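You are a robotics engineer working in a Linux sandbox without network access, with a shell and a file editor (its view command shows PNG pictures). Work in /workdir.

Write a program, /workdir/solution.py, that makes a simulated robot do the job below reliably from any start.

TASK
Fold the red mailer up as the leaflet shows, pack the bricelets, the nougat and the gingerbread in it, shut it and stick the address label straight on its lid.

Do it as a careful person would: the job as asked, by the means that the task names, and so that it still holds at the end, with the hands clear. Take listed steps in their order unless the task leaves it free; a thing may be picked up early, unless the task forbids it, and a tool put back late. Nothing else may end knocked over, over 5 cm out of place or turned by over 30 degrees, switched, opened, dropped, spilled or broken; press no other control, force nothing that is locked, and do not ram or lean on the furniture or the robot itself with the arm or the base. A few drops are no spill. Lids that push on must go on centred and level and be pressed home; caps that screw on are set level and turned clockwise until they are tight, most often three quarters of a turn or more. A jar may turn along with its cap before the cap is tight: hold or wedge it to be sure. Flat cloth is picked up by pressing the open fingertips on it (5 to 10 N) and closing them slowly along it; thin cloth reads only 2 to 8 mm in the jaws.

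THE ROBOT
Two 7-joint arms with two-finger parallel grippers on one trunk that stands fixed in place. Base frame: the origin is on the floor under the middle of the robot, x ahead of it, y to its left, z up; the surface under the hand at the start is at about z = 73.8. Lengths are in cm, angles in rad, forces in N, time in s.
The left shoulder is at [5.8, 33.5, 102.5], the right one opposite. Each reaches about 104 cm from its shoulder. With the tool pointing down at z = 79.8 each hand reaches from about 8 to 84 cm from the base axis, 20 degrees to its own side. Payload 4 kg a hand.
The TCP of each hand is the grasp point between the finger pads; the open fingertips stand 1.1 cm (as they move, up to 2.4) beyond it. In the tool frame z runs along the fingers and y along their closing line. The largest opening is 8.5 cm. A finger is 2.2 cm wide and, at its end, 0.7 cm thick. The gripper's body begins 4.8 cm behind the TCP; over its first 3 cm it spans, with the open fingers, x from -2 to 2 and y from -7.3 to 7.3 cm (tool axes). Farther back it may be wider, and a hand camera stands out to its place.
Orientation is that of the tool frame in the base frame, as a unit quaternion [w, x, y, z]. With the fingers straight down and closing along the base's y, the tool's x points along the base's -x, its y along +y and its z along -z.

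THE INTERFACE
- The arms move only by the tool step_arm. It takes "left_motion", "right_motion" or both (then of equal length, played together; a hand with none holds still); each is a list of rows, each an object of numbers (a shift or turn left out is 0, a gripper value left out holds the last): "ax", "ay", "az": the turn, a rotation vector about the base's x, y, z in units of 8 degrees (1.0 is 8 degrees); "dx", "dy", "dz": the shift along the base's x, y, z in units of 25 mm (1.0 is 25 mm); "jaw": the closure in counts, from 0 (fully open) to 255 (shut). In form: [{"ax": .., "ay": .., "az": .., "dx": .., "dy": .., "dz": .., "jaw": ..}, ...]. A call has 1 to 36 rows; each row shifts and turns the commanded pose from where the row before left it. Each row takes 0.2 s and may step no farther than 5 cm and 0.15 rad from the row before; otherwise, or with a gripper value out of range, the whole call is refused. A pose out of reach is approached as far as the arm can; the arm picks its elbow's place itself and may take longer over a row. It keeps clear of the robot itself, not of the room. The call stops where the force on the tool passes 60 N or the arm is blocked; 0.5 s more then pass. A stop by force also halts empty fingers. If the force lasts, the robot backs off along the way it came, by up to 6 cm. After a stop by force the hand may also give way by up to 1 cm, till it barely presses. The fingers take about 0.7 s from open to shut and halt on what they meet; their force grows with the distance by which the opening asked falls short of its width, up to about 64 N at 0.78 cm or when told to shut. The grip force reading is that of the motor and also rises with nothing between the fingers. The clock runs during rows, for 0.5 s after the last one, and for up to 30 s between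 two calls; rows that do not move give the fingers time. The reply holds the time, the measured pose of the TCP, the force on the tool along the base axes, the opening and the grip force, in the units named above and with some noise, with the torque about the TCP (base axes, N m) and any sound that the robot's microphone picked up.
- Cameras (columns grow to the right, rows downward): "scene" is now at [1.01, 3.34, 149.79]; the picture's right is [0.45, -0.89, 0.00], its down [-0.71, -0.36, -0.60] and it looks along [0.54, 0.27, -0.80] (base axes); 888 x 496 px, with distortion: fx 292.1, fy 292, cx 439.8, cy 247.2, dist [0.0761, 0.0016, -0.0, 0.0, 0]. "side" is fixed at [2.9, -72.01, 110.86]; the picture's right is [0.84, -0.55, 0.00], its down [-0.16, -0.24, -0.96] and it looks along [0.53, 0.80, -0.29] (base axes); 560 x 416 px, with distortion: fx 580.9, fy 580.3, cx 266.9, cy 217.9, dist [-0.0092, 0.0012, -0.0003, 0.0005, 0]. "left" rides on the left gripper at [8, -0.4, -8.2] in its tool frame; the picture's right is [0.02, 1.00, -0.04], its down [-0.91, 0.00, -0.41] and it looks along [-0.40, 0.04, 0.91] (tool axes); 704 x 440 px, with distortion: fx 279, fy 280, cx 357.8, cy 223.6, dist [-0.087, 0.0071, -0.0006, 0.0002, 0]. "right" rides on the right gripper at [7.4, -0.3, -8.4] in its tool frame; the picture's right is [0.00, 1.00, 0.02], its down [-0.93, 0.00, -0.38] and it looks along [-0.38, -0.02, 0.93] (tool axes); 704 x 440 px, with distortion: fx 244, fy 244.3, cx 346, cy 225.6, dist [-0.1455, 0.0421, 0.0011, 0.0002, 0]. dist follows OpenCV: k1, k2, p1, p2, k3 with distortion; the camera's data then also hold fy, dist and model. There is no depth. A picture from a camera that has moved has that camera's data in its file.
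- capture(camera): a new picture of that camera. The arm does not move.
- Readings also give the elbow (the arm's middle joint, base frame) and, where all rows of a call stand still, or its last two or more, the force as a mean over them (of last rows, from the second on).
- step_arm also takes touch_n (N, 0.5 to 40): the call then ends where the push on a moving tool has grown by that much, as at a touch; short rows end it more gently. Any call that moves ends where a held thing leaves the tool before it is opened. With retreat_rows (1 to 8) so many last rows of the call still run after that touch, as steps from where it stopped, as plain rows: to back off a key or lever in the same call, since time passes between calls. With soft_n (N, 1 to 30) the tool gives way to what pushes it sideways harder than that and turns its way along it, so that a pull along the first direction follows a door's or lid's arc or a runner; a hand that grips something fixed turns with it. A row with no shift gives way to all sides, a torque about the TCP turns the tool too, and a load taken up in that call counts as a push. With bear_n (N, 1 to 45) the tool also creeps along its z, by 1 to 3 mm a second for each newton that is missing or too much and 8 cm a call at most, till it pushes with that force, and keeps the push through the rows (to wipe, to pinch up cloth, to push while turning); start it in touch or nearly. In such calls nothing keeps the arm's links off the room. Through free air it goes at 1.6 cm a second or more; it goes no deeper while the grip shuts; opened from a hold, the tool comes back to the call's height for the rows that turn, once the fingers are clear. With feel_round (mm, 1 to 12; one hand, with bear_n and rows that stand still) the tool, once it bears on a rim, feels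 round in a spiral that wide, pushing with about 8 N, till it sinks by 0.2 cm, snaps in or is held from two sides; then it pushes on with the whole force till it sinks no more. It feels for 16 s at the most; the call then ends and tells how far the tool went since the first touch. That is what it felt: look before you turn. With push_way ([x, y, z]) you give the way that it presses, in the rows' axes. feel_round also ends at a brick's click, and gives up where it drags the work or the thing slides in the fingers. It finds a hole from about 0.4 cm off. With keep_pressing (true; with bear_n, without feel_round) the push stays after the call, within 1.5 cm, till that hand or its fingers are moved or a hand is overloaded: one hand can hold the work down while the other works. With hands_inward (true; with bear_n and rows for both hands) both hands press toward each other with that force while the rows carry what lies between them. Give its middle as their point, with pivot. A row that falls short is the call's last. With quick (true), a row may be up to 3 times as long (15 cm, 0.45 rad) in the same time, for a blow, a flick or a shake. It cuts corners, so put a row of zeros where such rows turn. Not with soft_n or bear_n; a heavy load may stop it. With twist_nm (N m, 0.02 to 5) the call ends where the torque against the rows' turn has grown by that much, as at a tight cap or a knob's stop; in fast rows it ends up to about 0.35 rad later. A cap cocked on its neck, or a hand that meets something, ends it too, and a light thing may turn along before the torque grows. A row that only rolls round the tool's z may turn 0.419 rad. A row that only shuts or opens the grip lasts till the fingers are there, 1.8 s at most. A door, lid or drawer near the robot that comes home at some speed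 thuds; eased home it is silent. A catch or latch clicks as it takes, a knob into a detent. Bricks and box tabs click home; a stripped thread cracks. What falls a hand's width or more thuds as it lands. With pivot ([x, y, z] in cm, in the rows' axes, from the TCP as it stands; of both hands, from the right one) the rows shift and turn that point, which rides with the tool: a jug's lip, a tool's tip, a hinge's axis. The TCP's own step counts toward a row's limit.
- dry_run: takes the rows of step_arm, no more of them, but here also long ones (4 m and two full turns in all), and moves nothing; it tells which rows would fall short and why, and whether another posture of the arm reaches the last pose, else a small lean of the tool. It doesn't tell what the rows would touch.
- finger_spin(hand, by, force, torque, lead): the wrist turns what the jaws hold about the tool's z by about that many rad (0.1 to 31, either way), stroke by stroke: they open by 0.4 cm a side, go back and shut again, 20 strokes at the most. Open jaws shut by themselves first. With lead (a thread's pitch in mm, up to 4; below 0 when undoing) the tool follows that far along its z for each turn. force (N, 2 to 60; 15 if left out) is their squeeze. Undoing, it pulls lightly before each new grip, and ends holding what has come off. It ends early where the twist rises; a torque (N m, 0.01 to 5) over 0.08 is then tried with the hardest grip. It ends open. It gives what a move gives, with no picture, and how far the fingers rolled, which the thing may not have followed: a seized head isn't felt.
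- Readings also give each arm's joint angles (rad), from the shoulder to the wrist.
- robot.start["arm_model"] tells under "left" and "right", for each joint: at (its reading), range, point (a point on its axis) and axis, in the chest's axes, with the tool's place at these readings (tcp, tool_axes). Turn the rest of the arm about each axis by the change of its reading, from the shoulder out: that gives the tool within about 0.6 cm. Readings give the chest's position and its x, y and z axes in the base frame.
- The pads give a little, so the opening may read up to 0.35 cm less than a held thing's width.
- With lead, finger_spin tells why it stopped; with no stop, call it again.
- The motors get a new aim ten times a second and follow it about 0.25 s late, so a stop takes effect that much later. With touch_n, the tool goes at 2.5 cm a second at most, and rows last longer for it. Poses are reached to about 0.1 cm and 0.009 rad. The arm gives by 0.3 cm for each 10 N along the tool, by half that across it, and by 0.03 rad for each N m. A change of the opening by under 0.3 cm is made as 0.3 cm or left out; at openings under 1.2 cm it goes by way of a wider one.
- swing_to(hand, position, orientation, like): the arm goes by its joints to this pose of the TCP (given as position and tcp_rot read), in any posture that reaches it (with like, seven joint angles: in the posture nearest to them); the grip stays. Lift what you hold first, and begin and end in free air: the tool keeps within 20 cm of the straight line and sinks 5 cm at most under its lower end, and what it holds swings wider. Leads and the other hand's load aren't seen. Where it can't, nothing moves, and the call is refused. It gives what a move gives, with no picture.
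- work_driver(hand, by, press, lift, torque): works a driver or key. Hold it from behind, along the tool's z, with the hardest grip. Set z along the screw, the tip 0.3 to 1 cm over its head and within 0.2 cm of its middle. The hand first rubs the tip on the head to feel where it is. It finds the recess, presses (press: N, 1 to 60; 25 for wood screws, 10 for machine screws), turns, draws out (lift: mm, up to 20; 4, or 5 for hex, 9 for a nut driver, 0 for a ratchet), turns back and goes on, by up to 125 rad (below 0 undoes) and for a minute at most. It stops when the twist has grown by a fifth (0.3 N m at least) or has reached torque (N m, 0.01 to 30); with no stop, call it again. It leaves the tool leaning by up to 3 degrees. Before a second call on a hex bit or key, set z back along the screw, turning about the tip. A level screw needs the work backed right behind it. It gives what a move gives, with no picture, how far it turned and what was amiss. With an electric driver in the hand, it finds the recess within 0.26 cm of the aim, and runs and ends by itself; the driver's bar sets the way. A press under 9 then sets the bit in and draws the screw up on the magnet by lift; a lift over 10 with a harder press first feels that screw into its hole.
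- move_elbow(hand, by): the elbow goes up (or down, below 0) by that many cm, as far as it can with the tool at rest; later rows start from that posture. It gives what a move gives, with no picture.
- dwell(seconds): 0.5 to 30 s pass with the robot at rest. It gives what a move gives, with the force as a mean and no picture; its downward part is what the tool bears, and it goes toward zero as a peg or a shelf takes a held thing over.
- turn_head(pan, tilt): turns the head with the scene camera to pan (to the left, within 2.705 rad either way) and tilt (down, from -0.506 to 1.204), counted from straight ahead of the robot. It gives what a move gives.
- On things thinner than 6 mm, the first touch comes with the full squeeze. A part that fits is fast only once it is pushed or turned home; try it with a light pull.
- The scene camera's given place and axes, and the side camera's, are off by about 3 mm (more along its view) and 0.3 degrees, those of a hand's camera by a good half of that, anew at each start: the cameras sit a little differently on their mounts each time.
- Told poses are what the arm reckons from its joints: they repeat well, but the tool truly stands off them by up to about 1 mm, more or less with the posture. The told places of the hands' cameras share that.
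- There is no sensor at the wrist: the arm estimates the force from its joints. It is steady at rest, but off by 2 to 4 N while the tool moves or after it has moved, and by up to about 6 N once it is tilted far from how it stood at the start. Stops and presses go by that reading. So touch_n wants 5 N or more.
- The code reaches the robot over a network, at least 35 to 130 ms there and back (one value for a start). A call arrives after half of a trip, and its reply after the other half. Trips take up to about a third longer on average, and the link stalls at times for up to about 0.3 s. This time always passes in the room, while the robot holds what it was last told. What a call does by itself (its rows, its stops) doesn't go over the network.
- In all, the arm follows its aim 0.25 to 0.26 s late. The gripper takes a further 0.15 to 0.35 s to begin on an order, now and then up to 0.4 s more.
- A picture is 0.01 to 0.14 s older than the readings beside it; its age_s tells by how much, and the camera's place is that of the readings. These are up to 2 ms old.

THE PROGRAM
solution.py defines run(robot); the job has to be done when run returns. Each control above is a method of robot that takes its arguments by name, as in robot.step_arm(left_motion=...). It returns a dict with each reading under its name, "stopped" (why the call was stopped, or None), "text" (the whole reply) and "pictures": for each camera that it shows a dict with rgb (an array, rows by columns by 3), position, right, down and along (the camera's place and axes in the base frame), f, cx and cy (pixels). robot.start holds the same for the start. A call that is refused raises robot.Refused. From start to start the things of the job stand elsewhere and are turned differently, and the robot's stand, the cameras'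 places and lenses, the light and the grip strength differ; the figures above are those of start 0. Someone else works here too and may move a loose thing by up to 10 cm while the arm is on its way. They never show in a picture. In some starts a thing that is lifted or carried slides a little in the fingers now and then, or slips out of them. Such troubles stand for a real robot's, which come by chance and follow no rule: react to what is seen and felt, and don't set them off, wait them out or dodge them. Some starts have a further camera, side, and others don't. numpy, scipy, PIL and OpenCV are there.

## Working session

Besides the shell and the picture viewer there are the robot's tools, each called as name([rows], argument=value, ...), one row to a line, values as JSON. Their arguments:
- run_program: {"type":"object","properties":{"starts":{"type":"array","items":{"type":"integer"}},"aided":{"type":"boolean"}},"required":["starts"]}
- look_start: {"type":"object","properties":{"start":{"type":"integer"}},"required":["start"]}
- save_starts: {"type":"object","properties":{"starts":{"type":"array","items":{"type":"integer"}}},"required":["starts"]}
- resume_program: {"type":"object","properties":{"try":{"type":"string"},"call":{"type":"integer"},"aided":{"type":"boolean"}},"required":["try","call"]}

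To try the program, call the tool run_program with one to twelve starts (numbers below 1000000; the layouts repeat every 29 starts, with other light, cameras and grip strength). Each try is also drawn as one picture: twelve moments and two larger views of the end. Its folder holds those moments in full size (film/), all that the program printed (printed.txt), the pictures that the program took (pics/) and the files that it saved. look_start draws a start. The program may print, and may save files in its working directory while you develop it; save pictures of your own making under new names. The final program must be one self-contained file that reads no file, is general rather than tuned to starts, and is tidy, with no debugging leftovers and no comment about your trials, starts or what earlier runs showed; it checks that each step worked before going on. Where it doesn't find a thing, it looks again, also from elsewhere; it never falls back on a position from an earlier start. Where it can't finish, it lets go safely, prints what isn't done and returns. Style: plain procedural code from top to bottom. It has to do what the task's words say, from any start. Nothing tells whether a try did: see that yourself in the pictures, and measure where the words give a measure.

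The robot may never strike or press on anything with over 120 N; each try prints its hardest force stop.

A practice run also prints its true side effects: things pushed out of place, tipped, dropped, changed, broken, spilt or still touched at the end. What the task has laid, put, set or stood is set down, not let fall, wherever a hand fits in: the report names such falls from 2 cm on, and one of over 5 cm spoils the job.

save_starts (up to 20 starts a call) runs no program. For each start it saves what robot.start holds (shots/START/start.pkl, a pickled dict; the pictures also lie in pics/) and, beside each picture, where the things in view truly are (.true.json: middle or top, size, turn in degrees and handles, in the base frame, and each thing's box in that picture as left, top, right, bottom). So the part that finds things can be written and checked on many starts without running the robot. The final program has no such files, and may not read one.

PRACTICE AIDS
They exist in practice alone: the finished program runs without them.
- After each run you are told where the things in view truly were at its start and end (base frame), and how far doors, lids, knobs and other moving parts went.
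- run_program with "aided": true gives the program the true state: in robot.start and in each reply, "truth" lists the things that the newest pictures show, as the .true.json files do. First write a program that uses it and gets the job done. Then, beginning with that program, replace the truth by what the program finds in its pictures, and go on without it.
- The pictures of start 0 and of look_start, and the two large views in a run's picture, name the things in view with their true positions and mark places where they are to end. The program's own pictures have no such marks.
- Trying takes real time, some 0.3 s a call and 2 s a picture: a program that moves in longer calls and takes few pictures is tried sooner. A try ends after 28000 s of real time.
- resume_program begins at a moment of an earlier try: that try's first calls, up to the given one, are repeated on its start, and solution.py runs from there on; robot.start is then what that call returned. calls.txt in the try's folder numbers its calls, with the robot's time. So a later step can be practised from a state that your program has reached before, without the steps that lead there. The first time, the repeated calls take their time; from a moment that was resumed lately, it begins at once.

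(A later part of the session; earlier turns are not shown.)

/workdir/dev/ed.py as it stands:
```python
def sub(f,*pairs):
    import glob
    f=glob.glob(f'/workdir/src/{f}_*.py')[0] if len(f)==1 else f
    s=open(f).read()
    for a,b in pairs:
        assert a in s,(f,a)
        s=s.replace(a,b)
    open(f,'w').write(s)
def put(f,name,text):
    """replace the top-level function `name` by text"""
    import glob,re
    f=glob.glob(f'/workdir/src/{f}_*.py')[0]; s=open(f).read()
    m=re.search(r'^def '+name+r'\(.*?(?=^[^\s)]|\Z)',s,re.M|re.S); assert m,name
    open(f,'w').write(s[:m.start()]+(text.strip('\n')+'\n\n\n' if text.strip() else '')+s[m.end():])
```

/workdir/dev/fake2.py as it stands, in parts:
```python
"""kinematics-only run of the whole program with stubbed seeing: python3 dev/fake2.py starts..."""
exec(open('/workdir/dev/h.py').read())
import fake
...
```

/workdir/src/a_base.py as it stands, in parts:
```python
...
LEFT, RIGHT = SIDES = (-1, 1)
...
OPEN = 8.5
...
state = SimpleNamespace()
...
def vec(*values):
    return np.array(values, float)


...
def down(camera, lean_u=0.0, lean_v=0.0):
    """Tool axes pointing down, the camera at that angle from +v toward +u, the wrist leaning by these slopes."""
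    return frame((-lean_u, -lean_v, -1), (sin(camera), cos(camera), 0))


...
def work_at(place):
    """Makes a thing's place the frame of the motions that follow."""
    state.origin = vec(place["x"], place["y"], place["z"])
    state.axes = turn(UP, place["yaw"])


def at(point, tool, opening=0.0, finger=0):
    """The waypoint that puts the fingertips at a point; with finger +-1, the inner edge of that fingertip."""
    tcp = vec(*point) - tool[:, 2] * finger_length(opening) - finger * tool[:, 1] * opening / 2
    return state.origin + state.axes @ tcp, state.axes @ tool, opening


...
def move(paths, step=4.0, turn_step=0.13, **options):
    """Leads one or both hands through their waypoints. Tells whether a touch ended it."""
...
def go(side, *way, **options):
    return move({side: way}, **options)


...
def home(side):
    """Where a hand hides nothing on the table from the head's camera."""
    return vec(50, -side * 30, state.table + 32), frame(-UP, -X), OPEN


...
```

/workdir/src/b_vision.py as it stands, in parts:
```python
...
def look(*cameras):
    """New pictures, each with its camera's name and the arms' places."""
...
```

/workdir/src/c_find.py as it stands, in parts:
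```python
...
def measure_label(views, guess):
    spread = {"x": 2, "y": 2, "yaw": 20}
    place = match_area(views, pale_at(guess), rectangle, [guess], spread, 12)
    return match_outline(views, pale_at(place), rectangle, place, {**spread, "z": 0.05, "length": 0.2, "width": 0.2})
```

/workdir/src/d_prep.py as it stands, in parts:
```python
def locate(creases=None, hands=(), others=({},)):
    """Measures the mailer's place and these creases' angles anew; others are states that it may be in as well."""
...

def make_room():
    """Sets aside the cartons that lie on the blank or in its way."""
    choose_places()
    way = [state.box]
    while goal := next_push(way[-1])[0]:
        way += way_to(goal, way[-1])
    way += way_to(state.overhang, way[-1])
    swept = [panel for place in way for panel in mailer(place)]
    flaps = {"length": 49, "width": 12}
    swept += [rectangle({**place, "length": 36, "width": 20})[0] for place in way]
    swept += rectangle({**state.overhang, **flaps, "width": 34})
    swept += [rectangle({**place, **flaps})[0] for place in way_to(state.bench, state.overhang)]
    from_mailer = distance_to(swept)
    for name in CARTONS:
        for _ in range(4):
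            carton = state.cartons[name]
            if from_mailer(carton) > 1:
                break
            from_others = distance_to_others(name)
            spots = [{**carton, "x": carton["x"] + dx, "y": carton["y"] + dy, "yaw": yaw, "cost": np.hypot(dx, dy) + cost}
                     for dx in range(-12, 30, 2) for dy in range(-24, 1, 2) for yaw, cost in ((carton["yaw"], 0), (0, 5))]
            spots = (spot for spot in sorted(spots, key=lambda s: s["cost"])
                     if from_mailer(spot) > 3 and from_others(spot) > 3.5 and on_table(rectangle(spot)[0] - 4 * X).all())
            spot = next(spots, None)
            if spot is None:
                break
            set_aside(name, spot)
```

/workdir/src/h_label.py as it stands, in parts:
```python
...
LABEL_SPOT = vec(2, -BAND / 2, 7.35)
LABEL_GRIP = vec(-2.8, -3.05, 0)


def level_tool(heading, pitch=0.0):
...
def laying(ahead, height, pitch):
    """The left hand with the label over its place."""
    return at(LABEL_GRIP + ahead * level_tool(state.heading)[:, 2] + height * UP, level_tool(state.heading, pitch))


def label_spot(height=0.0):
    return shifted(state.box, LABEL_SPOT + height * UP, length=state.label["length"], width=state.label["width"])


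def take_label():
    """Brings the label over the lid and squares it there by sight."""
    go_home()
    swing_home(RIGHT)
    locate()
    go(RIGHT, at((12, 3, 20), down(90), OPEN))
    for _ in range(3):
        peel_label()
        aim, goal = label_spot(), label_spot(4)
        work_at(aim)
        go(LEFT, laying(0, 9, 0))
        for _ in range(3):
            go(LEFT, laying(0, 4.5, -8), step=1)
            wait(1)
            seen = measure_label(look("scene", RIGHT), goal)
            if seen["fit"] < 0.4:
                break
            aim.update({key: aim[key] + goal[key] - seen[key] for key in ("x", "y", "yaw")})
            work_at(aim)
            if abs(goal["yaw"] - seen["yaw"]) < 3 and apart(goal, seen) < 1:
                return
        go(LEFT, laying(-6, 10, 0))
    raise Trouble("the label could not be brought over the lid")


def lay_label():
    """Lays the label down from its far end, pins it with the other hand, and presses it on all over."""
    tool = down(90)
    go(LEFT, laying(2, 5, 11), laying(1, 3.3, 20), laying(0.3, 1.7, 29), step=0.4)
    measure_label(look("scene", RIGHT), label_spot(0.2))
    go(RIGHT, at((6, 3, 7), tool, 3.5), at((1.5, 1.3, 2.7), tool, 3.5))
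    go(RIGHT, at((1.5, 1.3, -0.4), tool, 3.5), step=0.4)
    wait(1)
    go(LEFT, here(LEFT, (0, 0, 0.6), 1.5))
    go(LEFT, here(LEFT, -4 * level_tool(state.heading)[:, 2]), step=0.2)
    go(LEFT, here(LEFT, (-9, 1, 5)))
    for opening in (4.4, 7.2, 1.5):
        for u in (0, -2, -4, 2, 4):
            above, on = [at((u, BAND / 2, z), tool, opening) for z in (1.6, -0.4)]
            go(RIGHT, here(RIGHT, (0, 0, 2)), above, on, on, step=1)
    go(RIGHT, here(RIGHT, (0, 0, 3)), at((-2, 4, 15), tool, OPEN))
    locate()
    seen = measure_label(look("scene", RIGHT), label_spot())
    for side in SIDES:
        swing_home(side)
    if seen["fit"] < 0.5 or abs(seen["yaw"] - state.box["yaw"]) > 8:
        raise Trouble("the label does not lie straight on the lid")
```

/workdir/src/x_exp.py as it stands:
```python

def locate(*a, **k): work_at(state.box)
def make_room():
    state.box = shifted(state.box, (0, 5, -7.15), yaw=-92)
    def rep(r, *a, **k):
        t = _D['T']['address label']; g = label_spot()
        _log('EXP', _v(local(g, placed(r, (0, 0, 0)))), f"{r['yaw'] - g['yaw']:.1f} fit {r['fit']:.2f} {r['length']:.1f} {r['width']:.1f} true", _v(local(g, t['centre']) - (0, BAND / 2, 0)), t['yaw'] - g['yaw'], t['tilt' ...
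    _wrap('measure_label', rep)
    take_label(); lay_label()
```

run_program(starts=[1,2,3], aided=true)

```text
start 1: the program crashed; ended at 39 s after 18 calls; force stops 0; side effects: none; picture: runs/047_start1/film.png
truly, at the start (base frame, cm): red mailer middle [50.9, 1.7, 74.2], turned -77.0 degrees; bricelets middle [46.6, -37.8, 75.0], turned 49.0 degrees; red mailer inside top [51.3, 1.8, 74.3], turned -77.0 degrees; nougat middle [56.7, -30.3, 74.9], turned 131.0 degrees; gingerbread middle [70.6, -25.8, 74.9], turned 1.0 degrees; address label middle [56.0, 34.0, 81.6], turned -114.0 degrees; red mailer left outer wall middle [47.9, 14.3, 74.2], turned to -0.0 degrees (shut 90.0, open 0.0); red mailer left back ear middle [57.2, 15.2, 74.2], turned to 0.0 degrees (shut 90.0, open 0.0); red mailer left wall top middle [47.0, 18.0, 74.2], turned to 0.0 degrees (shut 90.0, open 0.0); red mailer left inner wall middle [46.2, 21.7, 74.2], turned to 0.0 degrees (shut 90.0, open 0.0); label feeder middle [59.4, 32.5, 77.9], turned -114.0 degrees; red mailer back wall middle [60.1, 3.9, 74.2], turned to -0.0 degrees (shut 90.0, open 0.0); red mailer left front ear middle [39.1, 11.0, 74.2], turned to -0.0 degrees (shut 90.0, open 0.0); red mailer left lid wing middle [66.7, 17.0, 74.2], turned to 0.0 degrees (shut 90.0, open 0.0); red mailer front wall middle [41.7, -0.5, 74.2], turned to 0.0 degrees (shut 90.0, open 0.0); red mailer lid middle [69.2, 6.0, 74.2], turned to 0.0 degrees (shut 90.0, open 0.0)
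truly, at the end (base frame, cm): red mailer middle [50.9, 1.7, 74.2], turned -77.0 degrees; bricelets middle [46.6, -37.8, 75.0], turned 49.0 degrees; red mailer inside top [51.3, 1.8, 74.3], turned -77.0 degrees; nougat middle [56.7, -30.3, 74.9], turned 131.0 degrees; gingerbread middle [70.6, -25.8, 74.9], turned 1.0 degrees; address label middle [56.0, 34.0, 81.6], turned -114.0 degrees; label feeder middle [59.4, 32.5, 77.9], turned -114.0 degrees; red mailer left inner wall middle [46.2, 21.7, 74.2], turned to -0.0 degrees (shut 90.0, open 0.0); red mailer left wall top middle [47.0, 18.0, 74.2], turned to -0.0 degrees (shut 90.0, open 0.0); red mailer right inner wall middle [55.6, -18.3, 74.2], turned to -0.0 degrees (shut 90.0, open 0.0); red mailer left outer wall middle [47.9, 14.3, 74.2], turned to 0.0 degrees (shut 90.0, open 0.0); red mailer right wall top middle [54.7, -14.6, 74.2], turned to -0.0 degrees (shut 90.0, open 0.0); red mailer left back ear middle [57.2, 15.2, 74.2], turned to 0.0 degrees (shut 90.0, open 0.0); red mailer right front ear middle [44.5, -11.8, 74.2], turned to 0.0 degrees (shut 90.0, open 0.0); red mailer right outer wall middle [53.9, -10.9, 74.2], turned to 0.0 degrees (shut 90.0, open 0.0); red mailer left lid wing middle [66.7, 17.0, 74.2], turned to 0.0 degrees (shut 90.0, open 0.0)
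truly, parts that move: red mailer left outer wall turns from 90 (shut) to 0 (open) degrees: -0 at the start, -0 to -0 on the way, 0 at the end; red mailer left back ear turns from 90 (shut) to 0 (open) degrees: 0 at the start, 0 to 0 on the way, 0 at the end; red mailer left wall top turns from 90 (shut) to 0 (open) degrees: 0 at the start, 0 to 0 on the way, -0 at the end; red mailer left inner wall turns from 90 (shut) to 0 (open) degrees: 0 at the start, 0 to 0 on the way, -0 at the end; red mailer back wall turns from 90 (shut) to 0 (open) degrees: -0 at the start, -0 to -0 on the way, -0 at the end; red mailer left front ear turns from 90 (shut) to 0 (open) degrees: -0 at the start, -0 to -0 on the way, 0 at the end; red mailer left lid wing turns from 90 (shut) to 0 (open) degrees: 0 at the start, 0 to 0 on the way, 0 at the end; red mailer front wall turns from 90 (shut) to 0 (open) degrees: 0 at the start, 0 to 0 on the way, 0 at the end
Traceback (most recent call last):
  File "solution.py", line 1552, in run
    _run(_Proxy(robot))
    ~~~~^^^^^^^^^^^^^^^
  File "solution.py", line 1474, in run
    step(*arguments)
    ~~~~^^^^^^^^^^^^
  File "solution.py", line 1546, in g
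    try: f(*a)
         ~^^^^
  File "solution.py", line 683, in survey
    calibrate()
    ~~~~~~~~~^^
  File "solution.py", line 1523, in g
    r = f(*a, **k); after(r, *a, **k); return r
  File "solution.py", line 665, in calibrate
    if touched and locate() < 0.3:
                   ^^^^^^^^^^^^^^
TypeError: '<' not supported between instances of 'NoneType' and 'float'

start 2: the program crashed; ended at 39 s after 18 calls; force stops 0; side effects: none; picture: runs/047_start2/film.png
truly, at the start (base frame, cm): red mailer middle [49.1, -9.3, 75.0], turned -109.0 degrees; bricelets middle [42.6, -31.4, 76.0], turned 1.0 degrees; red mailer inside top [49.5, -9.4, 75.1], turned -109.0 degrees; nougat middle [59.8, -35.7, 75.7], turned 103.0 degrees; gingerbread middle [70.1, -37.6, 75.7], turned -128.0 degrees; address label middle [47.0, 33.5, 82.4], turned -98.0 degrees; red mailer right inner wall middle [42.4, -28.8, 75.0], turned to -0.1 degrees (shut 90.0, open 0.0); red mailer left front ear middle [44.1, 4.8, 75.0], turned to -0.0 degrees (shut 90.0, open 0.0); red mailer right wall top middle [43.7, -25.2, 75.0], turned to -0.1 degrees (shut 90.0, open 0.0); red mailer right outer wall middle [44.9, -21.6, 75.0], turned to 0.1 degrees (shut 90.0, open 0.0); red mailer left wall top middle [54.5, 6.6, 75.0], turned to -0.0 degrees (shut 90.0, open 0.0); red mailer left inner wall middle [55.7, 10.1, 75.0], turned to -0.0 degrees (shut 90.0, open 0.0); red mailer left outer wall middle [53.3, 2.9, 75.0], turned to 0.0 degrees (shut 90.0, open 0.0); red mailer right back ear middle [54.1, -23.4, 75.0], turned to 0.0 degrees (shut 90.0, open 0.0); red mailer right front ear middle [36.5, -17.4, 75.0], turned to 0.0 degrees (shut 90.0, open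 0.0); red mailer front wall middle [40.2, -6.3, 75.0], turned to 0.0 degrees (shut 90.0, open 0.0)
truly, at the end (base frame, cm): red mailer middle [49.1, -9.3, 75.0], turned -109.0 degrees; bricelets middle [42.6, -31.4, 76.0], turned 1.0 degrees; red mailer inside top [49.5, -9.4, 75.1], turned -109.0 degrees; nougat middle [59.8, -35.7, 75.7], turned 103.0 degrees; gingerbread middle [70.1, -37.6, 75.7], turned -128.0 degrees; address label middle [47.0, 33.5, 82.4], turned -98.0 degrees; label feeder middle [50.7, 33.0, 78.7], turned -98.0 degrees; red mailer right inner wall middle [42.4, -28.8, 75.0], turned to -0.1 degrees (shut 90.0, open 0.0); red mailer right back ear middle [54.1, -23.4, 75.0], turned to 0.0 degrees (shut 90.0, open 0.0); red mailer right wall top middle [43.7, -25.2, 75.0], turned to -0.1 degrees (shut 90.0, open 0.0); red mailer right outer wall middle [44.9, -21.6, 75.0], turned to 0.1 degrees (shut 90.0, open 0.0); red mailer right lid wing middle [63.3, -26.0, 75.0], turned to 0.0 degrees (shut 90.0, open 0.0); red mailer right front ear middle [36.5, -17.4, 75.0], turned to 0.0 degrees (shut 90.0, open 0.0); red mailer back wall middle [58.0, -12.4, 75.0], turned to 0.0 degrees (shut 90.0, open 0.0); red mailer left inner wall middle [55.7, 10.1, 75.0], turned to -0.0 degrees (shut 90.0, open 0.0); red mailer lid middle [66.9, -15.4, 75.0], turned to -0.0 degrees (shut 90.0, open 0.0)
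truly, parts that move: red mailer right inner wall turns from 90 (shut) to 0 (open) degrees: -0.1 at the start, -0.1 to -0.1 on the way, -0.1 at the end; red mailer left front ear turns from 90 (shut) to 0 (open) degrees: -0 at the start, -0 to -0 on the way, -0 at the end; red mailer right wall top turns from 90 (shut) to 0 (open) degrees: -0.1 at the start, -0.1 to -0.1 on the way, -0.1 at the end; red mailer right outer wall turns from 90 (shut) to 0 (open) degrees: 0.1 at the start, 0.1 to 0.1 on the way, 0.1 at the end; red mailer left wall top turns from 90 (shut) to 0 (open) degrees: -0 at the start, -0 to -0 on the way, -0 at the end; red mailer left inner wall turns from 90 (shut) to 0 (open) degrees: -0 at the start, -0 to -0 on the way, -0 at the end; red mailer left outer wall turns from 90 (shut) to 0 (open) degrees: 0 at the start, 0 to 0 on the way, 0 at the end; red mailer right back ear turns from 90 (shut) to 0 (open) degrees: 0 at the start, 0 to 0 on the way, 0 at the end
Traceback (most recent call last):
  File "solution.py", line 1552, in run
    _run(_Proxy(robot))
    ~~~~^^^^^^^^^^^^^^^
  File "solution.py", line 1474, in run
    step(*arguments)
    ~~~~^^^^^^^^^^^^
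  File "solution.py", line 1546, in g
    try: f(*a)
         ~^^^^
  File "solution.py", line 683, in survey
    calibrate()
    ~~~~~~~~~^^
  File "solution.py", line 1523, in g
    r = f(*a, **k); after(r, *a, **k); return r
  File "solution.py", line 665, in calibrate
    if touched and locate() < 0.3:
                   ^^^^^^^^^^^^^^
TypeError: '<' not supported between instances of 'NoneType' and 'float'

start 3: the program crashed; ended at 37 s after 18 calls; force stops 0; side effects: none; picture: runs/047_start3/film.png
truly, at the start (base frame, cm): red mailer middle [43.4, 5.6, 73.9], turned -76.0 degrees; bricelets middle [36.8, -24.5, 74.7], turned 85.0 degrees; red mailer inside top [43.8, 5.7, 74.0], turned -76.0 degrees; nougat middle [53.7, -27.1, 74.6], turned -121.0 degrees; gingerbread middle [62.3, -18.1, 74.7], turned -58.0 degrees; address label middle [49.5, 44.2, 81.4], turned -80.0 degrees; red mailer left outer wall middle [40.2, 18.2, 73.9], turned to -0.0 degrees (shut 90.0, open 0.0); red mailer left back ear middle [49.5, 19.2, 73.9], turned to 0.0 degrees (shut 90.0, open 0.0); red mailer left wall top middle [39.3, 21.9, 73.9], turned to 0.0 degrees (shut 90.0, open 0.0); red mailer right inner wall middle [48.4, -14.3, 73.9], turned to 0.0 degrees (shut 90.0, open 0.0); red mailer back wall middle [52.6, 7.9, 73.9], turned to -0.0 degrees (shut 90.0, open 0.0); red mailer left inner wall middle [38.3, 25.5, 73.9], turned to 0.0 degrees (shut 90.0, open 0.0); red mailer left front ear middle [31.5, 14.7, 73.9], turned to -0.0 degrees (shut 90.0, open 0.0); red mailer right wall top middle [47.5, -10.7, 73.9], turned to 0.0 degrees (shut 90.0, open 0.0); red mailer front wall middle [34.3, 3.3, 73.9], turned to 0.0 degrees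 (shut 90.0, open 0.0); red mailer left lid wing middle [58.9, 21.1, 73.9], turned to 0.0 degrees (shut 90.0, open 0.0)
truly, at the end (base frame, cm): red mailer middle [43.4, 5.6, 73.9], turned -76.0 degrees; bricelets middle [36.8, -24.5, 74.7], turned 85.0 degrees; red mailer inside top [43.8, 5.7, 74.0], turned -76.0 degrees; nougat middle [53.7, -27.1, 74.6], turned -121.0 degrees; gingerbread middle [62.3, -18.1, 74.7], turned -58.0 degrees; address label middle [49.5, 44.2, 81.4], turned -80.0 degrees; label feeder middle [53.2, 44.9, 77.6], turned -80.0 degrees; red mailer left back ear middle [49.5, 19.2, 74.0], turned to 0.0 degrees (shut 90.0, open 0.0); red mailer left inner wall middle [38.3, 25.5, 73.9], turned to -0.0 degrees (shut 90.0, open 0.0); red mailer left lid wing middle [58.9, 21.1, 74.0], turned to 0.0 degrees (shut 90.0, open 0.0); red mailer left wall top middle [39.3, 21.9, 73.9], turned to -0.0 degrees (shut 90.0, open 0.0); red mailer left outer wall middle [40.2, 18.2, 73.9], turned to -0.0 degrees (shut 90.0, open 0.0); red mailer right inner wall middle [48.4, -14.3, 73.9], turned to -0.0 degrees (shut 90.0, open 0.0); red mailer right wall top middle [47.5, -10.7, 74.0], turned to -0.0 degrees (shut 90.0, open 0.0); red mailer back wall middle [52.6, 7.9, 73.9], turned to -0.0 degrees (shut 90.0, open 0.0); red mailer lid middle [61.6, 10.2, 73.9], turned to -0.0 degrees (shut 90.0, open 0.0)
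truly, parts that move: red mailer left outer wall turns from 90 (shut) to 0 (open) degrees: -0 at the start, -0 to -0 on the way, -0 at the end; red mailer left back ear turns from 90 (shut) to 0 (open) degrees: 0 at the start, 0 to 0 on the way, 0 at the end; red mailer left wall top turns from 90 (shut) to 0 (open) degrees: 0 at the start, 0 to 0 on the way, -0 at the end; red mailer right inner wall turns from 90 (shut) to 0 (open) degrees: 0 at the start, 0 to 0 on the way, -0 at the end; red mailer back wall turns from 90 (shut) to 0 (open) degrees: -0 at the start, -0 to -0 on the way, -0 at the end; red mailer left inner wall turns from 90 (shut) to 0 (open) degrees: 0 at the start, 0 to 0 on the way, -0 at the end; red mailer left front ear turns from 90 (shut) to 0 (open) degrees: -0 at the start, -0 to -0 on the way, 0 at the end; red mailer right wall top turns from 90 (shut) to 0 (open) degrees: 0 at the start, 0 to 0 on the way, -0 at the end
Traceback (most recent call last):
  File "solution.py", line 1552, in run
    _run(_Proxy(robot))
    ~~~~^^^^^^^^^^^^^^^
  File "solution.py", line 1474, in run
    step(*arguments)
    ~~~~^^^^^^^^^^^^
  File "solution.py", line 1546, in g
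    try: f(*a)
         ~^^^^
  File "solution.py", line 683, in survey
    calibrate()
    ~~~~~~~~~^^
  File "solution.py", line 1523, in g
    r = f(*a, **k); after(r, *a, **k); return r
  File "solution.py", line 665, in calibrate
    if touched and locate() < 0.3:
                   ^^^^^^^^^^^^^^
TypeError: '<' not supported between instances of 'NoneType' and 'float'
```

```bash
cd /workdir && for s in 1 2 3; do echo "== $s"; W=120 dev/lg 047 $s 1 'EXP|!|Trouble'; done
```

```text
== 1
== 2
== 3
```

```bash
cd /workdir && python3 - <<'E'
import sys; sys.path.insert(0,'/workdir/dev')
from ed import *
sub('x',('def locate(*a, **k): work_at(state.box)\ndef make_room():\n','def make_room():\n    globals()["locate"] = lambda *a, **k: work_at(state.box)\n'))
E
dev/mk 1
```

```text
(no output)
```

run_program(starts=[1,2], aided=true)

```text
start 1: the program ran to its end; ended at 92 s after 45 calls; force stops 0; side effects: gp label is still touched; picture: runs/048_start1/film.png
truly, at the start (base frame, cm): red mailer middle [50.9, 1.7, 74.2], turned -77.0 degrees; bricelets middle [46.6, -37.8, 75.0], turned 49.0 degrees; red mailer inside top [51.3, 1.8, 74.3], turned -77.0 degrees; nougat middle [56.7, -30.3, 74.9], turned 131.0 degrees; gingerbread middle [70.6, -25.8, 74.9], turned 1.0 degrees; address label middle [56.0, 34.0, 81.6], turned -114.0 degrees; red mailer left outer wall middle [47.9, 14.3, 74.2], turned to -0.0 degrees (shut 90.0, open 0.0); red mailer left back ear middle [57.2, 15.2, 74.2], turned to 0.0 degrees (shut 90.0, open 0.0); red mailer left wall top middle [47.0, 18.0, 74.2], turned to 0.0 degrees (shut 90.0, open 0.0); red mailer left inner wall middle [46.2, 21.7, 74.2], turned to 0.0 degrees (shut 90.0, open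 0.0); label feeder middle [59.4, 32.5, 77.9], turned -114.0 degrees; red mailer back wall middle [60.1, 3.9, 74.2], turned to -0.0 degrees (shut 90.0, open 0.0); red mailer left front ear middle [39.1, 11.0, 74.2], turned to -0.0 degrees (shut 90.0, open 0.0); red mailer left lid wing middle [66.7, 17.0, 74.2], turned to 0.0 degrees (shut 90.0, open 0.0); red mailer front wall middle [41.7, -0.5, 74.2], turned to 0.0 degrees (shut 90.0, open 0.0); red mailer lid middle [69.2, 6.0, 74.2], turned to 0.0 degrees (shut 90.0, open 0.0)
truly, at the end (base frame, cm): red mailer middle [50.9, 1.6, 74.2], turned -77.0 degrees; bricelets middle [46.6, -37.8, 75.0], turned 49.0 degrees; red mailer inside top [51.2, 1.7, 74.3], turned -77.0 degrees; nougat middle [56.7, -30.3, 74.9], turned 131.0 degrees; gingerbread middle [70.6, -25.8, 74.9], turned 1.0 degrees; address label middle [51.8, 3.3, 90.6], turned -153.0 degrees; red mailer right back ear middle [62.6, -7.6, 74.2], turned to 0.0 degrees (shut 90.0, open 0.0); red mailer right outer wall middle [53.8, -11.0, 74.2], turned to -0.0 degrees (shut 90.0, open 0.0); red mailer right wall top middle [54.7, -14.7, 74.2], turned to 0.0 degrees (shut 90.0, open 0.0); red mailer left outer wall middle [47.9, 14.2, 74.2], turned to -0.0 degrees (shut 90.0, open 0.0); red mailer back wall middle [60.1, 3.8, 74.2], turned to -0.0 degrees (shut 90.0, open 0.0); red mailer right inner wall middle [55.6, -18.4, 74.2], turned to -0.0 degrees (shut 90.0, open 0.0); red mailer left back ear middle [57.2, 15.2, 74.2], turned to 0.0 degrees (shut 90.0, open 0.0); red mailer front wall middle [41.7, -0.5, 74.2], turned to 0.0 degrees (shut 90.0, open 0.0); red mailer left wall top middle [47.0, 18.0, 74.2], turned to 0.0 degrees (shut 90.0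, open 0.0); red mailer left front ear middle [39.1, 10.9, 74.2], turned to 0.0 degrees (shut 90.0, open 0.0)
truly, parts that move: red mailer left outer wall turns from 90 (shut) to 0 (open) degrees: -0 at the start, -0 to -0 on the way, -0 at the end; red mailer left back ear turns from 90 (shut) to 0 (open) degrees: 0 at the start, 0 to 0 on the way, 0 at the end; red mailer left wall top turns from 90 (shut) to 0 (open) degrees: 0 at the start, 0 to 0 on the way, 0 at the end; red mailer left inner wall turns from 90 (shut) to 0 (open) degrees: 0 at the start, 0 to 0 on the way, -0 at the end; red mailer back wall turns from 90 (shut) to 0 (open) degrees: -0 at the start, -0 to -0 on the way, -0 at the end; red mailer left front ear turns from 90 (shut) to 0 (open) degrees: -0 at the start, -0 to -0 on the way, 0 at the end; red mailer left lid wing turns from 90 (shut) to 0 (open) degrees: 0 at the start, 0 to 0 on the way, 0 at the end; red mailer front wall turns from 90 (shut) to 0 (open) degrees: 0 at the start, 0 to 0 on the way, 0 at the end
Stopped: the arm was stopped in row 5 (left hand): the arm was blocked (hand on something outside); the commanded pose is now the measured one. Not done: make room, raise the front wall, raise the back wall, set the back wall upright, build the first side, build the second side, pack the bricelets, pack the nougat, pack the gingerbread, fold the wings, fold the tuck, shut the lid, take the label, stick the label on.

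start 2: the program ran to its end; ended at 88 s after 45 calls; force stops 0; side effects: gp label is still touched; picture: runs/048_start2/film.png
truly, at the start (base frame, cm): red mailer middle [49.1, -9.3, 75.0], turned -109.0 degrees; bricelets middle [42.6, -31.4, 76.0], turned 1.0 degrees; red mailer inside top [49.5, -9.4, 75.1], turned -109.0 degrees; nougat middle [59.8, -35.7, 75.7], turned 103.0 degrees; gingerbread middle [70.1, -37.6, 75.7], turned -128.0 degrees; address label middle [47.0, 33.5, 82.4], turned -98.0 degrees; red mailer right inner wall middle [42.4, -28.8, 75.0], turned to -0.1 degrees (shut 90.0, open 0.0); red mailer left front ear middle [44.1, 4.8, 75.0], turned to -0.0 degrees (shut 90.0, open 0.0); red mailer right wall top middle [43.7, -25.2, 75.0], turned to -0.1 degrees (shut 90.0, open 0.0); red mailer right outer wall middle [44.9, -21.6, 75.0], turned to 0.1 degrees (shut 90.0, open 0.0); red mailer left wall top middle [54.5, 6.6, 75.0], turned to -0.0 degrees (shut 90.0, open 0.0); red mailer left inner wall middle [55.7, 10.1, 75.0], turned to -0.0 degrees (shut 90.0, open 0.0); red mailer left outer wall middle [53.3, 2.9, 75.0], turned to 0.0 degrees (shut 90.0, open 0.0); red mailer right back ear middle [54.1, -23.4, 75.0], turned to 0.0 degrees (shut 90.0, open 0.0); red mailer right front ear middle [36.5, -17.4, 75.0], turned to 0.0 degrees (shut 90.0, open 0.0); red mailer front wall middle [40.2, -6.3, 75.0], turned to 0.0 degrees (shut 90.0, open 0.0)
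truly, at the end (base frame, cm): red mailer middle [49.1, -9.3, 75.0], turned -109.0 degrees; bricelets middle [42.6, -31.4, 76.0], turned 1.0 degrees; red mailer inside top [49.5, -9.4, 75.1], turned -109.0 degrees; nougat middle [59.8, -35.7, 75.7], turned 103.0 degrees; gingerbread middle [70.1, -37.6, 75.7], turned -128.0 degrees; address label middle [52.5, -10.7, 92.2], turned -117.0 degrees; red mailer right back ear middle [54.1, -23.4, 75.0], turned to 0.0 degrees (shut 90.0, open 0.0); red mailer right lid wing middle [63.3, -26.0, 75.0], turned to 0.0 degrees (shut 90.0, open 0.0); red mailer front wall middle [40.2, -6.3, 75.0], turned to 0.0 degrees (shut 90.0, open 0.0); red mailer back wall middle [58.0, -12.4, 75.0], turned to 0.0 degrees (shut 90.0, open 0.0); red mailer right outer wall middle [44.9, -21.6, 75.0], turned to 0.1 degrees (shut 90.0, open 0.0); red mailer left outer wall middle [53.3, 2.9, 75.0], turned to 0.0 degrees (shut 90.0, open 0.0); red mailer right wall top middle [43.7, -25.2, 75.0], turned to -0.1 degrees (shut 90.0, open 0.0); red mailer lid middle [66.9, -15.4, 75.0], turned to -0.0 degrees (shut 90.0, open 0.0); red mailer left front ear middle [44.1, 4.8, 75.0], turned to -0.0 degrees (shut 90.0, open 0.0); red mailer left back ear middle [61.7, -1.2, 75.0], turned to -0.0 degrees (shut 90.0, open 0.0)
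truly, parts that move: red mailer right inner wall turns from 90 (shut) to 0 (open) degrees: -0.1 at the start, -0.1 to -0.1 on the way, -0.1 at the end; red mailer left front ear turns from 90 (shut) to 0 (open) degrees: -0 at the start, -0 to -0 on the way, -0 at the end; red mailer right wall top turns from 90 (shut) to 0 (open) degrees: -0.1 at the start, -0.1 to -0.1 on the way, -0.1 at the end; red mailer right outer wall turns from 90 (shut) to 0 (open) degrees: 0.1 at the start, 0.1 to 0.1 on the way, 0.1 at the end; red mailer left wall top turns from 90 (shut) to 0 (open) degrees: -0 at the start, -0 to -0 on the way, -0 at the end; red mailer left inner wall turns from 90 (shut) to 0 (open) degrees: -0 at the start, -0 to -0 on the way, -0 at the end; red mailer left outer wall turns from 90 (shut) to 0 (open) degrees: 0 at the start, 0 to 0 on the way, 0 at the end; red mailer right back ear turns from 90 (shut) to 0 (open) degrees: 0 at the start, 0 to 0 on the way, 0 at the end
Stopped: the arm was stopped in row 5 (left hand): the arm was blocked (hand on something outside); the commanded pose is now the measured one. Not done: make room, raise the front wall, raise the back wall, set the back wall upright, build the first side, build the second side, pack the bricelets, pack the nougat, pack the gingerbread, fold the wings, fold the tuck, shut the lid, take the label, stick the label on.
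```

```bash
cd /workdir && for s in 1 2; do echo "== $s"; W=120 dev/lg 048 $s 1 'EXP|!|Trouble'; done
```

```text
== 1
EXP (-33.2 -0.9 7.3) -22.0 fit 1.00 10.0 7.4 true (-33.2 -0.8 7.4) -22.0 0 0
EXP (-33.5 -0.7 7.3) -22.1 fit 1.00 10.0 7.4 true (-33.2 -0.8 7.4) -22.0 0 0
!STOP stopped in row 5 (left hand): the arm was blocked (hand on something outside); the commanded pose is
!TEXT the left wrist leant on something, up to 58 N
!TEXT hardest press of base, trunk or arm so far: 57 N
!TEXT stops so far: 1
!FAIL 
<run_path>.Trouble: the arm was stopped in row 5 (left hand): the arm was blocked (hand on something outside); the comma
!TEXT the left wrist leant on something, up to 13 N
!TEXT hardest press of base, trunk or arm so far: 57 N
!TEXT stops so far: 1
!TEXT hardest press of base, trunk or arm so far: 57 N
!TEXT stops so far: 1
!TEXT hardest press of base, trunk or arm so far: 57 N
!TEXT stops so far: 1
!TEXT hardest press of base, trunk or arm so far: 57 N
!TEXT stops so far: 1
== 2
EXP (-46.2 -8.2 7.3) -6.1 fit 1.00 9.9 7.4 true (-46.2 -8.4 7.3) -6.0 0 0
EXP (-46.4 -8.3 7.3) -6.2 fit 1.00 9.9 7.4 true (-46.2 -8.4 7.3) -6.0 0 0
!STOP stopped in row 5 (left hand): the arm was blocked (hand on something outside); the commanded pose is
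!TEXT the left wrist leant on something, up to 67 N
!TEXT hardest press of base, trunk or arm so far: 59 N
!TEXT stops so far: 1
!FAIL 
<run_path>.Trouble: the arm was stopped in row 5 (left hand): the arm was blocked (hand on something outside); the comma
!TEXT the left wrist leant on something, up to 24 N
!TEXT hardest press of base, trunk or arm so far: 59 N
!TEXT stops so far: 1
!TEXT the left forearm leant on something, up to 9 N
!TEXT hardest press of base, trunk or arm so far: 59 N
!TEXT stops so far: 1
!TEXT hardest press of base, trunk or arm so far: 59 N
!TEXT stops so far: 1
!TEXT hardest press of base, trunk or arm so far: 59 N
!TEXT stops so far: 1
```

```bash
cd /workdir && python3 - <<'E'
import sys; sys.path.insert(0,'/workdir/dev')
from ed import *
sub('h',('''    go(RIGHT, at((12, 3, 20), down(90), OPEN))
''',''),('label_spot(4)','label_spot(HOVER - 0.8)'),('''        go(LEFT, laying(0, 9, 0))
''','''        move({LEFT: [laying(0, HOVER, -4)], RIGHT: [at((-1, 2, HOVER + 8), down(90), OPEN)]})
'''),('laying(0, 4.5, -8)','laying(0, HOVER, -4)'),('''        go(LEFT, laying(-6, 10, 0))
''','''        move({LEFT: [laying(-8, HOVER, 0)], RIGHT: [home(RIGHT)]})
'''),('LABEL_GRIP = vec(-2.8, -3.05, 0)\n','LABEL_GRIP = vec(-2.8, -3.05, 0)\nHOVER = 9.5\n'),
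('''    go(LEFT, laying(2, 5, 11), laying(1, 3.3, 20)''','''    move({LEFT: [laying(2, 6, 14)], RIGHT: [at((8, 3, 13), tool, OPEN)]})
    go(LEFT, laying(1, 3.3, 20)'''))
sub('x',('def make_room():\n','HOVER = 16.6\ndef make_room():\n'))
E
dev/mk 1
```

```text
(no output)
```

run_program(starts=[1,2], aided=true)

```text
start 1: the program ran to its end; ended at 166 s after 77 calls; force stops 0; side effects: none; picture: runs/049_start1/film.png
truly, at the start (base frame, cm): red mailer middle [50.9, 1.7, 74.2], turned -77.0 degrees; bricelets middle [46.6, -37.8, 75.0], turned 49.0 degrees; red mailer inside top [51.3, 1.8, 74.3], turned -77.0 degrees; nougat middle [56.7, -30.3, 74.9], turned 131.0 degrees; gingerbread middle [70.6, -25.8, 74.9], turned 1.0 degrees; address label middle [56.0, 34.0, 81.6], turned -114.0 degrees; red mailer left outer wall middle [47.9, 14.3, 74.2], turned to -0.0 degrees (shut 90.0, open 0.0); red mailer left back ear middle [57.2, 15.2, 74.2], turned to 0.0 degrees (shut 90.0, open 0.0); red mailer left wall top middle [47.0, 18.0, 74.2], turned to 0.0 degrees (shut 90.0, open 0.0); red mailer left inner wall middle [46.2, 21.7, 74.2], turned to 0.0 degrees (shut 90.0, open 0.0); label feeder middle [59.4, 32.5, 77.9], turned -114.0 degrees; red mailer back wall middle [60.1, 3.9, 74.2], turned to -0.0 degrees (shut 90.0, open 0.0); red mailer left front ear middle [39.1, 11.0, 74.2], turned to -0.0 degrees (shut 90.0, open 0.0); red mailer left lid wing middle [66.7, 17.0, 74.2], turned to 0.0 degrees (shut 90.0, open 0.0); red mailer front wall middle [41.7, -0.5, 74.2], turned to 0.0 degrees (shut 90.0, open 0.0); red mailer lid middle [69.2, 6.0, 74.2], turned to 0.0 degrees (shut 90.0, open 0.0)
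truly, at the end (base frame, cm): red mailer middle [51.2, 2.1, 74.2], turned -77.0 degrees; bricelets middle [46.6, -37.8, 75.0], turned 49.0 degrees; red mailer inside top [51.6, 2.2, 74.3], turned -77.0 degrees; nougat middle [56.7, -30.3, 74.9], turned 131.0 degrees; gingerbread middle [70.6, -25.8, 74.9], turned 1.0 degrees; address label middle [56.4, 1.2, 74.3], turned -92.0 degrees; label feeder middle [59.4, 32.5, 77.9], turned -114.0 degrees; red mailer left inner wall middle [46.6, 22.1, 74.2], turned to -0.0 degrees (shut 90.0, open 0.0); red mailer left wall top middle [47.5, 18.4, 74.2], turned to -0.0 degrees (shut 90.0, open 0.0); red mailer right inner wall middle [55.8, -18.0, 74.2], turned to -0.0 degrees (shut 90.0, open 0.0); red mailer left outer wall middle [48.3, 14.7, 74.2], turned to 0.0 degrees (shut 90.0, open 0.0); red mailer left back ear middle [57.7, 15.6, 74.2], turned to 0.0 degrees (shut 90.0, open 0.0); red mailer right wall top middle [54.9, -14.3, 74.2], turned to -0.0 degrees (shut 90.0, open 0.0); red mailer right front ear middle [44.8, -11.4, 74.2], turned to 0.0 degrees (shut 90.0, open 0.0); red mailer right outer wall middle [54.1, -10.6, 74.2], turned to 0.0 degrees (shut 90.0, open 0.0); red mailer left front ear middle [39.5, 11.4, 74.2], turned to 0.0 degrees (shut 90.0, open 0.0)
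truly, parts that move: red mailer left outer wall turns from 90 (shut) to 0 (open) degrees: -0 at the start, -0 to -0 on the way, 0 at the end; red mailer left back ear turns from 90 (shut) to 0 (open) degrees: 0 at the start, 0 to 0 on the way, 0 at the end; red mailer left wall top turns from 90 (shut) to 0 (open) degrees: 0 at the start, 0 to 0 on the way, -0 at the end; red mailer left inner wall turns from 90 (shut) to 0 (open) degrees: 0 at the start, 0 to 0 on the way, -0 at the end; red mailer back wall turns from 90 (shut) to 0 (open) degrees: -0 at the start, -0 to -0 on the way, 0 at the end; red mailer left front ear turns from 90 (shut) to 0 (open) degrees: -0 at the start, -0 to -0 on the way, 0 at the end; red mailer left lid wing turns from 90 (shut) to 0 (open) degrees: 0 at the start, 0 to 0 on the way, 0 at the end; red mailer front wall turns from 90 (shut) to 0 (open) degrees: 0 at the start, 0 to 0 on the way, 0 at the end
The mailer is folded, packed, shut and labelled.

start 2: the program ran to its end; ended at 159 s after 73 calls; force stops 0; side effects: none; picture: runs/049_start2/film.png
truly, at the start (base frame, cm): red mailer middle [49.1, -9.3, 75.0], turned -109.0 degrees; bricelets middle [42.6, -31.4, 76.0], turned 1.0 degrees; red mailer inside top [49.5, -9.4, 75.1], turned -109.0 degrees; nougat middle [59.8, -35.7, 75.7], turned 103.0 degrees; gingerbread middle [70.1, -37.6, 75.7], turned -128.0 degrees; address label middle [47.0, 33.5, 82.4], turned -98.0 degrees; red mailer right inner wall middle [42.4, -28.8, 75.0], turned to -0.1 degrees (shut 90.0, open 0.0); red mailer left front ear middle [44.1, 4.8, 75.0], turned to -0.0 degrees (shut 90.0, open 0.0); red mailer right wall top middle [43.7, -25.2, 75.0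], turned to -0.1 degrees (shut 90.0, open 0.0); red mailer right outer wall middle [44.9, -21.6, 75.0], turned to 0.1 degrees (shut 90.0, open 0.0); red mailer left wall top middle [54.5, 6.6, 75.0], turned to -0.0 degrees (shut 90.0, open 0.0); red mailer left inner wall middle [55.7, 10.1, 75.0], turned to -0.0 degrees (shut 90.0, open 0.0); red mailer left outer wall middle [53.3, 2.9, 75.0], turned to 0.0 degrees (shut 90.0, open 0.0); red mailer right back ear middle [54.1, -23.4, 75.0], turned to 0.0 degrees (shut 90.0, open 0.0); red mailer right front ear middle [36.5, -17.4, 75.0], turned to 0.0 degrees (shut 90.0, open 0.0); red mailer front wall middle [40.2, -6.3, 75.0], turned to 0.0 degrees (shut 90.0, open 0.0)
truly, at the end (base frame, cm): red mailer middle [48.9, -9.2, 75.0], turned -109.0 degrees; bricelets middle [42.5, -31.3, 76.0], turned 1.0 degrees; red mailer inside top [49.2, -9.3, 75.1], turned -109.0 degrees; nougat middle [59.8, -35.7, 75.7], turned 103.0 degrees; gingerbread middle [70.1, -37.6, 75.7], turned -128.0 degrees; address label middle [53.8, -12.9, 75.1], turned -91.0 degrees; label feeder middle [50.7, 33.0, 78.7], turned -98.0 degrees; red mailer right back ear middle [53.9, -23.2, 75.0], turned to 0.0 degrees (shut 90.0, open 0.0); red mailer right inner wall middle [42.3, -28.6, 75.0], turned to 0.0 degrees (shut 90.0, open 0.0); red mailer right wall top middle [43.5, -25.1, 75.0], turned to -0.0 degrees (shut 90.0, open 0.0); red mailer right outer wall middle [44.7, -21.4, 75.0], turned to 0.0 degrees (shut 90.0, open 0.0); red mailer right lid wing middle [63.2, -25.8, 75.0], turned to 0.0 degrees (shut 90.0, open 0.0); red mailer right front ear middle [36.3, -17.3, 75.0], turned to 0.0 degrees (shut 90.0, open 0.0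); red mailer back wall middle [57.8, -12.2, 75.0], turned to -0.0 degrees (shut 90.0, open 0.0); red mailer left inner wall middle [55.4, 10.3, 75.0], turned to -0.0 degrees (shut 90.0, open 0.0); red mailer lid middle [66.7, -15.2, 75.0], turned to 0.0 degrees (shut 90.0, open 0.0)
truly, parts that move: red mailer right inner wall turns from 90 (shut) to 0 (open) degrees: -0.1 at the start, -0.1 to 0 on the way, 0 at the end; red mailer left front ear turns from 90 (shut) to 0 (open) degrees: -0 at the start, -0 to -0 on the way, 0 at the end; red mailer right wall top turns from 90 (shut) to 0 (open) degrees: -0.1 at the start, -0.1 to -0 on the way, -0 at the end; red mailer right outer wall turns from 90 (shut) to 0 (open) degrees: 0.1 at the start, 0 to 0.1 on the way, 0 at the end; red mailer left wall top turns from 90 (shut) to 0 (open) degrees: -0 at the start, -0 to -0 on the way, -0 at the end; red mailer left inner wall turns from 90 (shut) to 0 (open) degrees: -0 at the start, -0 to -0 on the way, -0 at the end; red mailer left outer wall turns from 90 (shut) to 0 (open) degrees: 0 at the start, 0 to 0 on the way, 0 at the end; red mailer right back ear turns from 90 (shut) to 0 (open) degrees: 0 at the start, 0 to 0 on the way, 0 at the end
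The mailer is folded, packed, shut and labelled.
```

```bash
cd /workdir && for s in 1 2; do echo "== $s"; W=120 dev/lg 049 $s 1 'EXP|!|Trouble' | grep -v 'so far'; done
```

```text
== 1
EXP (-33.3 -0.8 7.3) -22.2 fit 1.00 10.0 7.4 true (-33.2 -0.8 7.4) -22.0 0 0
EXP (-33.6 -0.8 7.3) -22.2 fit 1.00 10.0 7.4 true (-33.2 -0.8 7.4) -22.0 0 0
EXP (0.1 -0.4 15.8) -3.1 fit 0.64 9.9 7.4 true (0.1 -0.3 15.5) -4.0 20 64.0
EXP (-0.0 -0.0 15.8) -0.2 fit 0.64 9.9 7.4 true (-0.1 0.0 15.6) -1.0 20 64.0
EXP (0.1 0.4 0.2) 0.2 fit 0.82 9.9 7.4 true (0.3 0.4 1.5) 1.0 9 64.0
EXP (-0.4 0.7 -0.0) 0.3 fit 1.00 10.0 7.5 true (-0.4 0.7 0.1) 0.0 0 64.0
== 2
EXP (-46.1 -8.2 7.3) -6.1 fit 1.00 10.0 7.4 true (-46.2 -8.4 7.3) -6.0 0 0
EXP (-46.3 -8.3 7.3) -6.1 fit 1.00 10.0 7.4 true (-46.2 -8.4 7.3) -6.0 0 0
EXP (-0.2 -0.2 15.8) -2.5 fit 0.64 10.0 7.4 true (-0.2 -0.2 15.7) -3.0 20 70.0
EXP (0.2 0.3 0.2) 0.2 fit 0.82 10.0 7.5 true (0.4 0.3 1.5) 1.0 12 70.0
EXP (-0.1 0.1 0.0) 0.5 fit 1.00 10.0 7.5 true (-0.1 0.0 0.0) 1.0 0 70.0
```

```bash
cd /workdir && python3 - <<'E'
import sys; sys.path.insert(0,'/workdir/dev')
from ed import *
sub('h',('''    measure_label(look("scene", RIGHT), label_spot(0.2))
''',''),('laying(2, 6, 14)','laying(2, 6.5, 11)'),('go(LEFT, laying(1, 3.3, 20)','go(LEFT, laying(2, 5, 11), laying(1, 3.3, 20)'),('seen["fit"] < 0.4','seen["fit"] < 0.35'))
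E
mv src/x_exp.py dev/x_label.py; dev/mk
```

```text
(no output)
```

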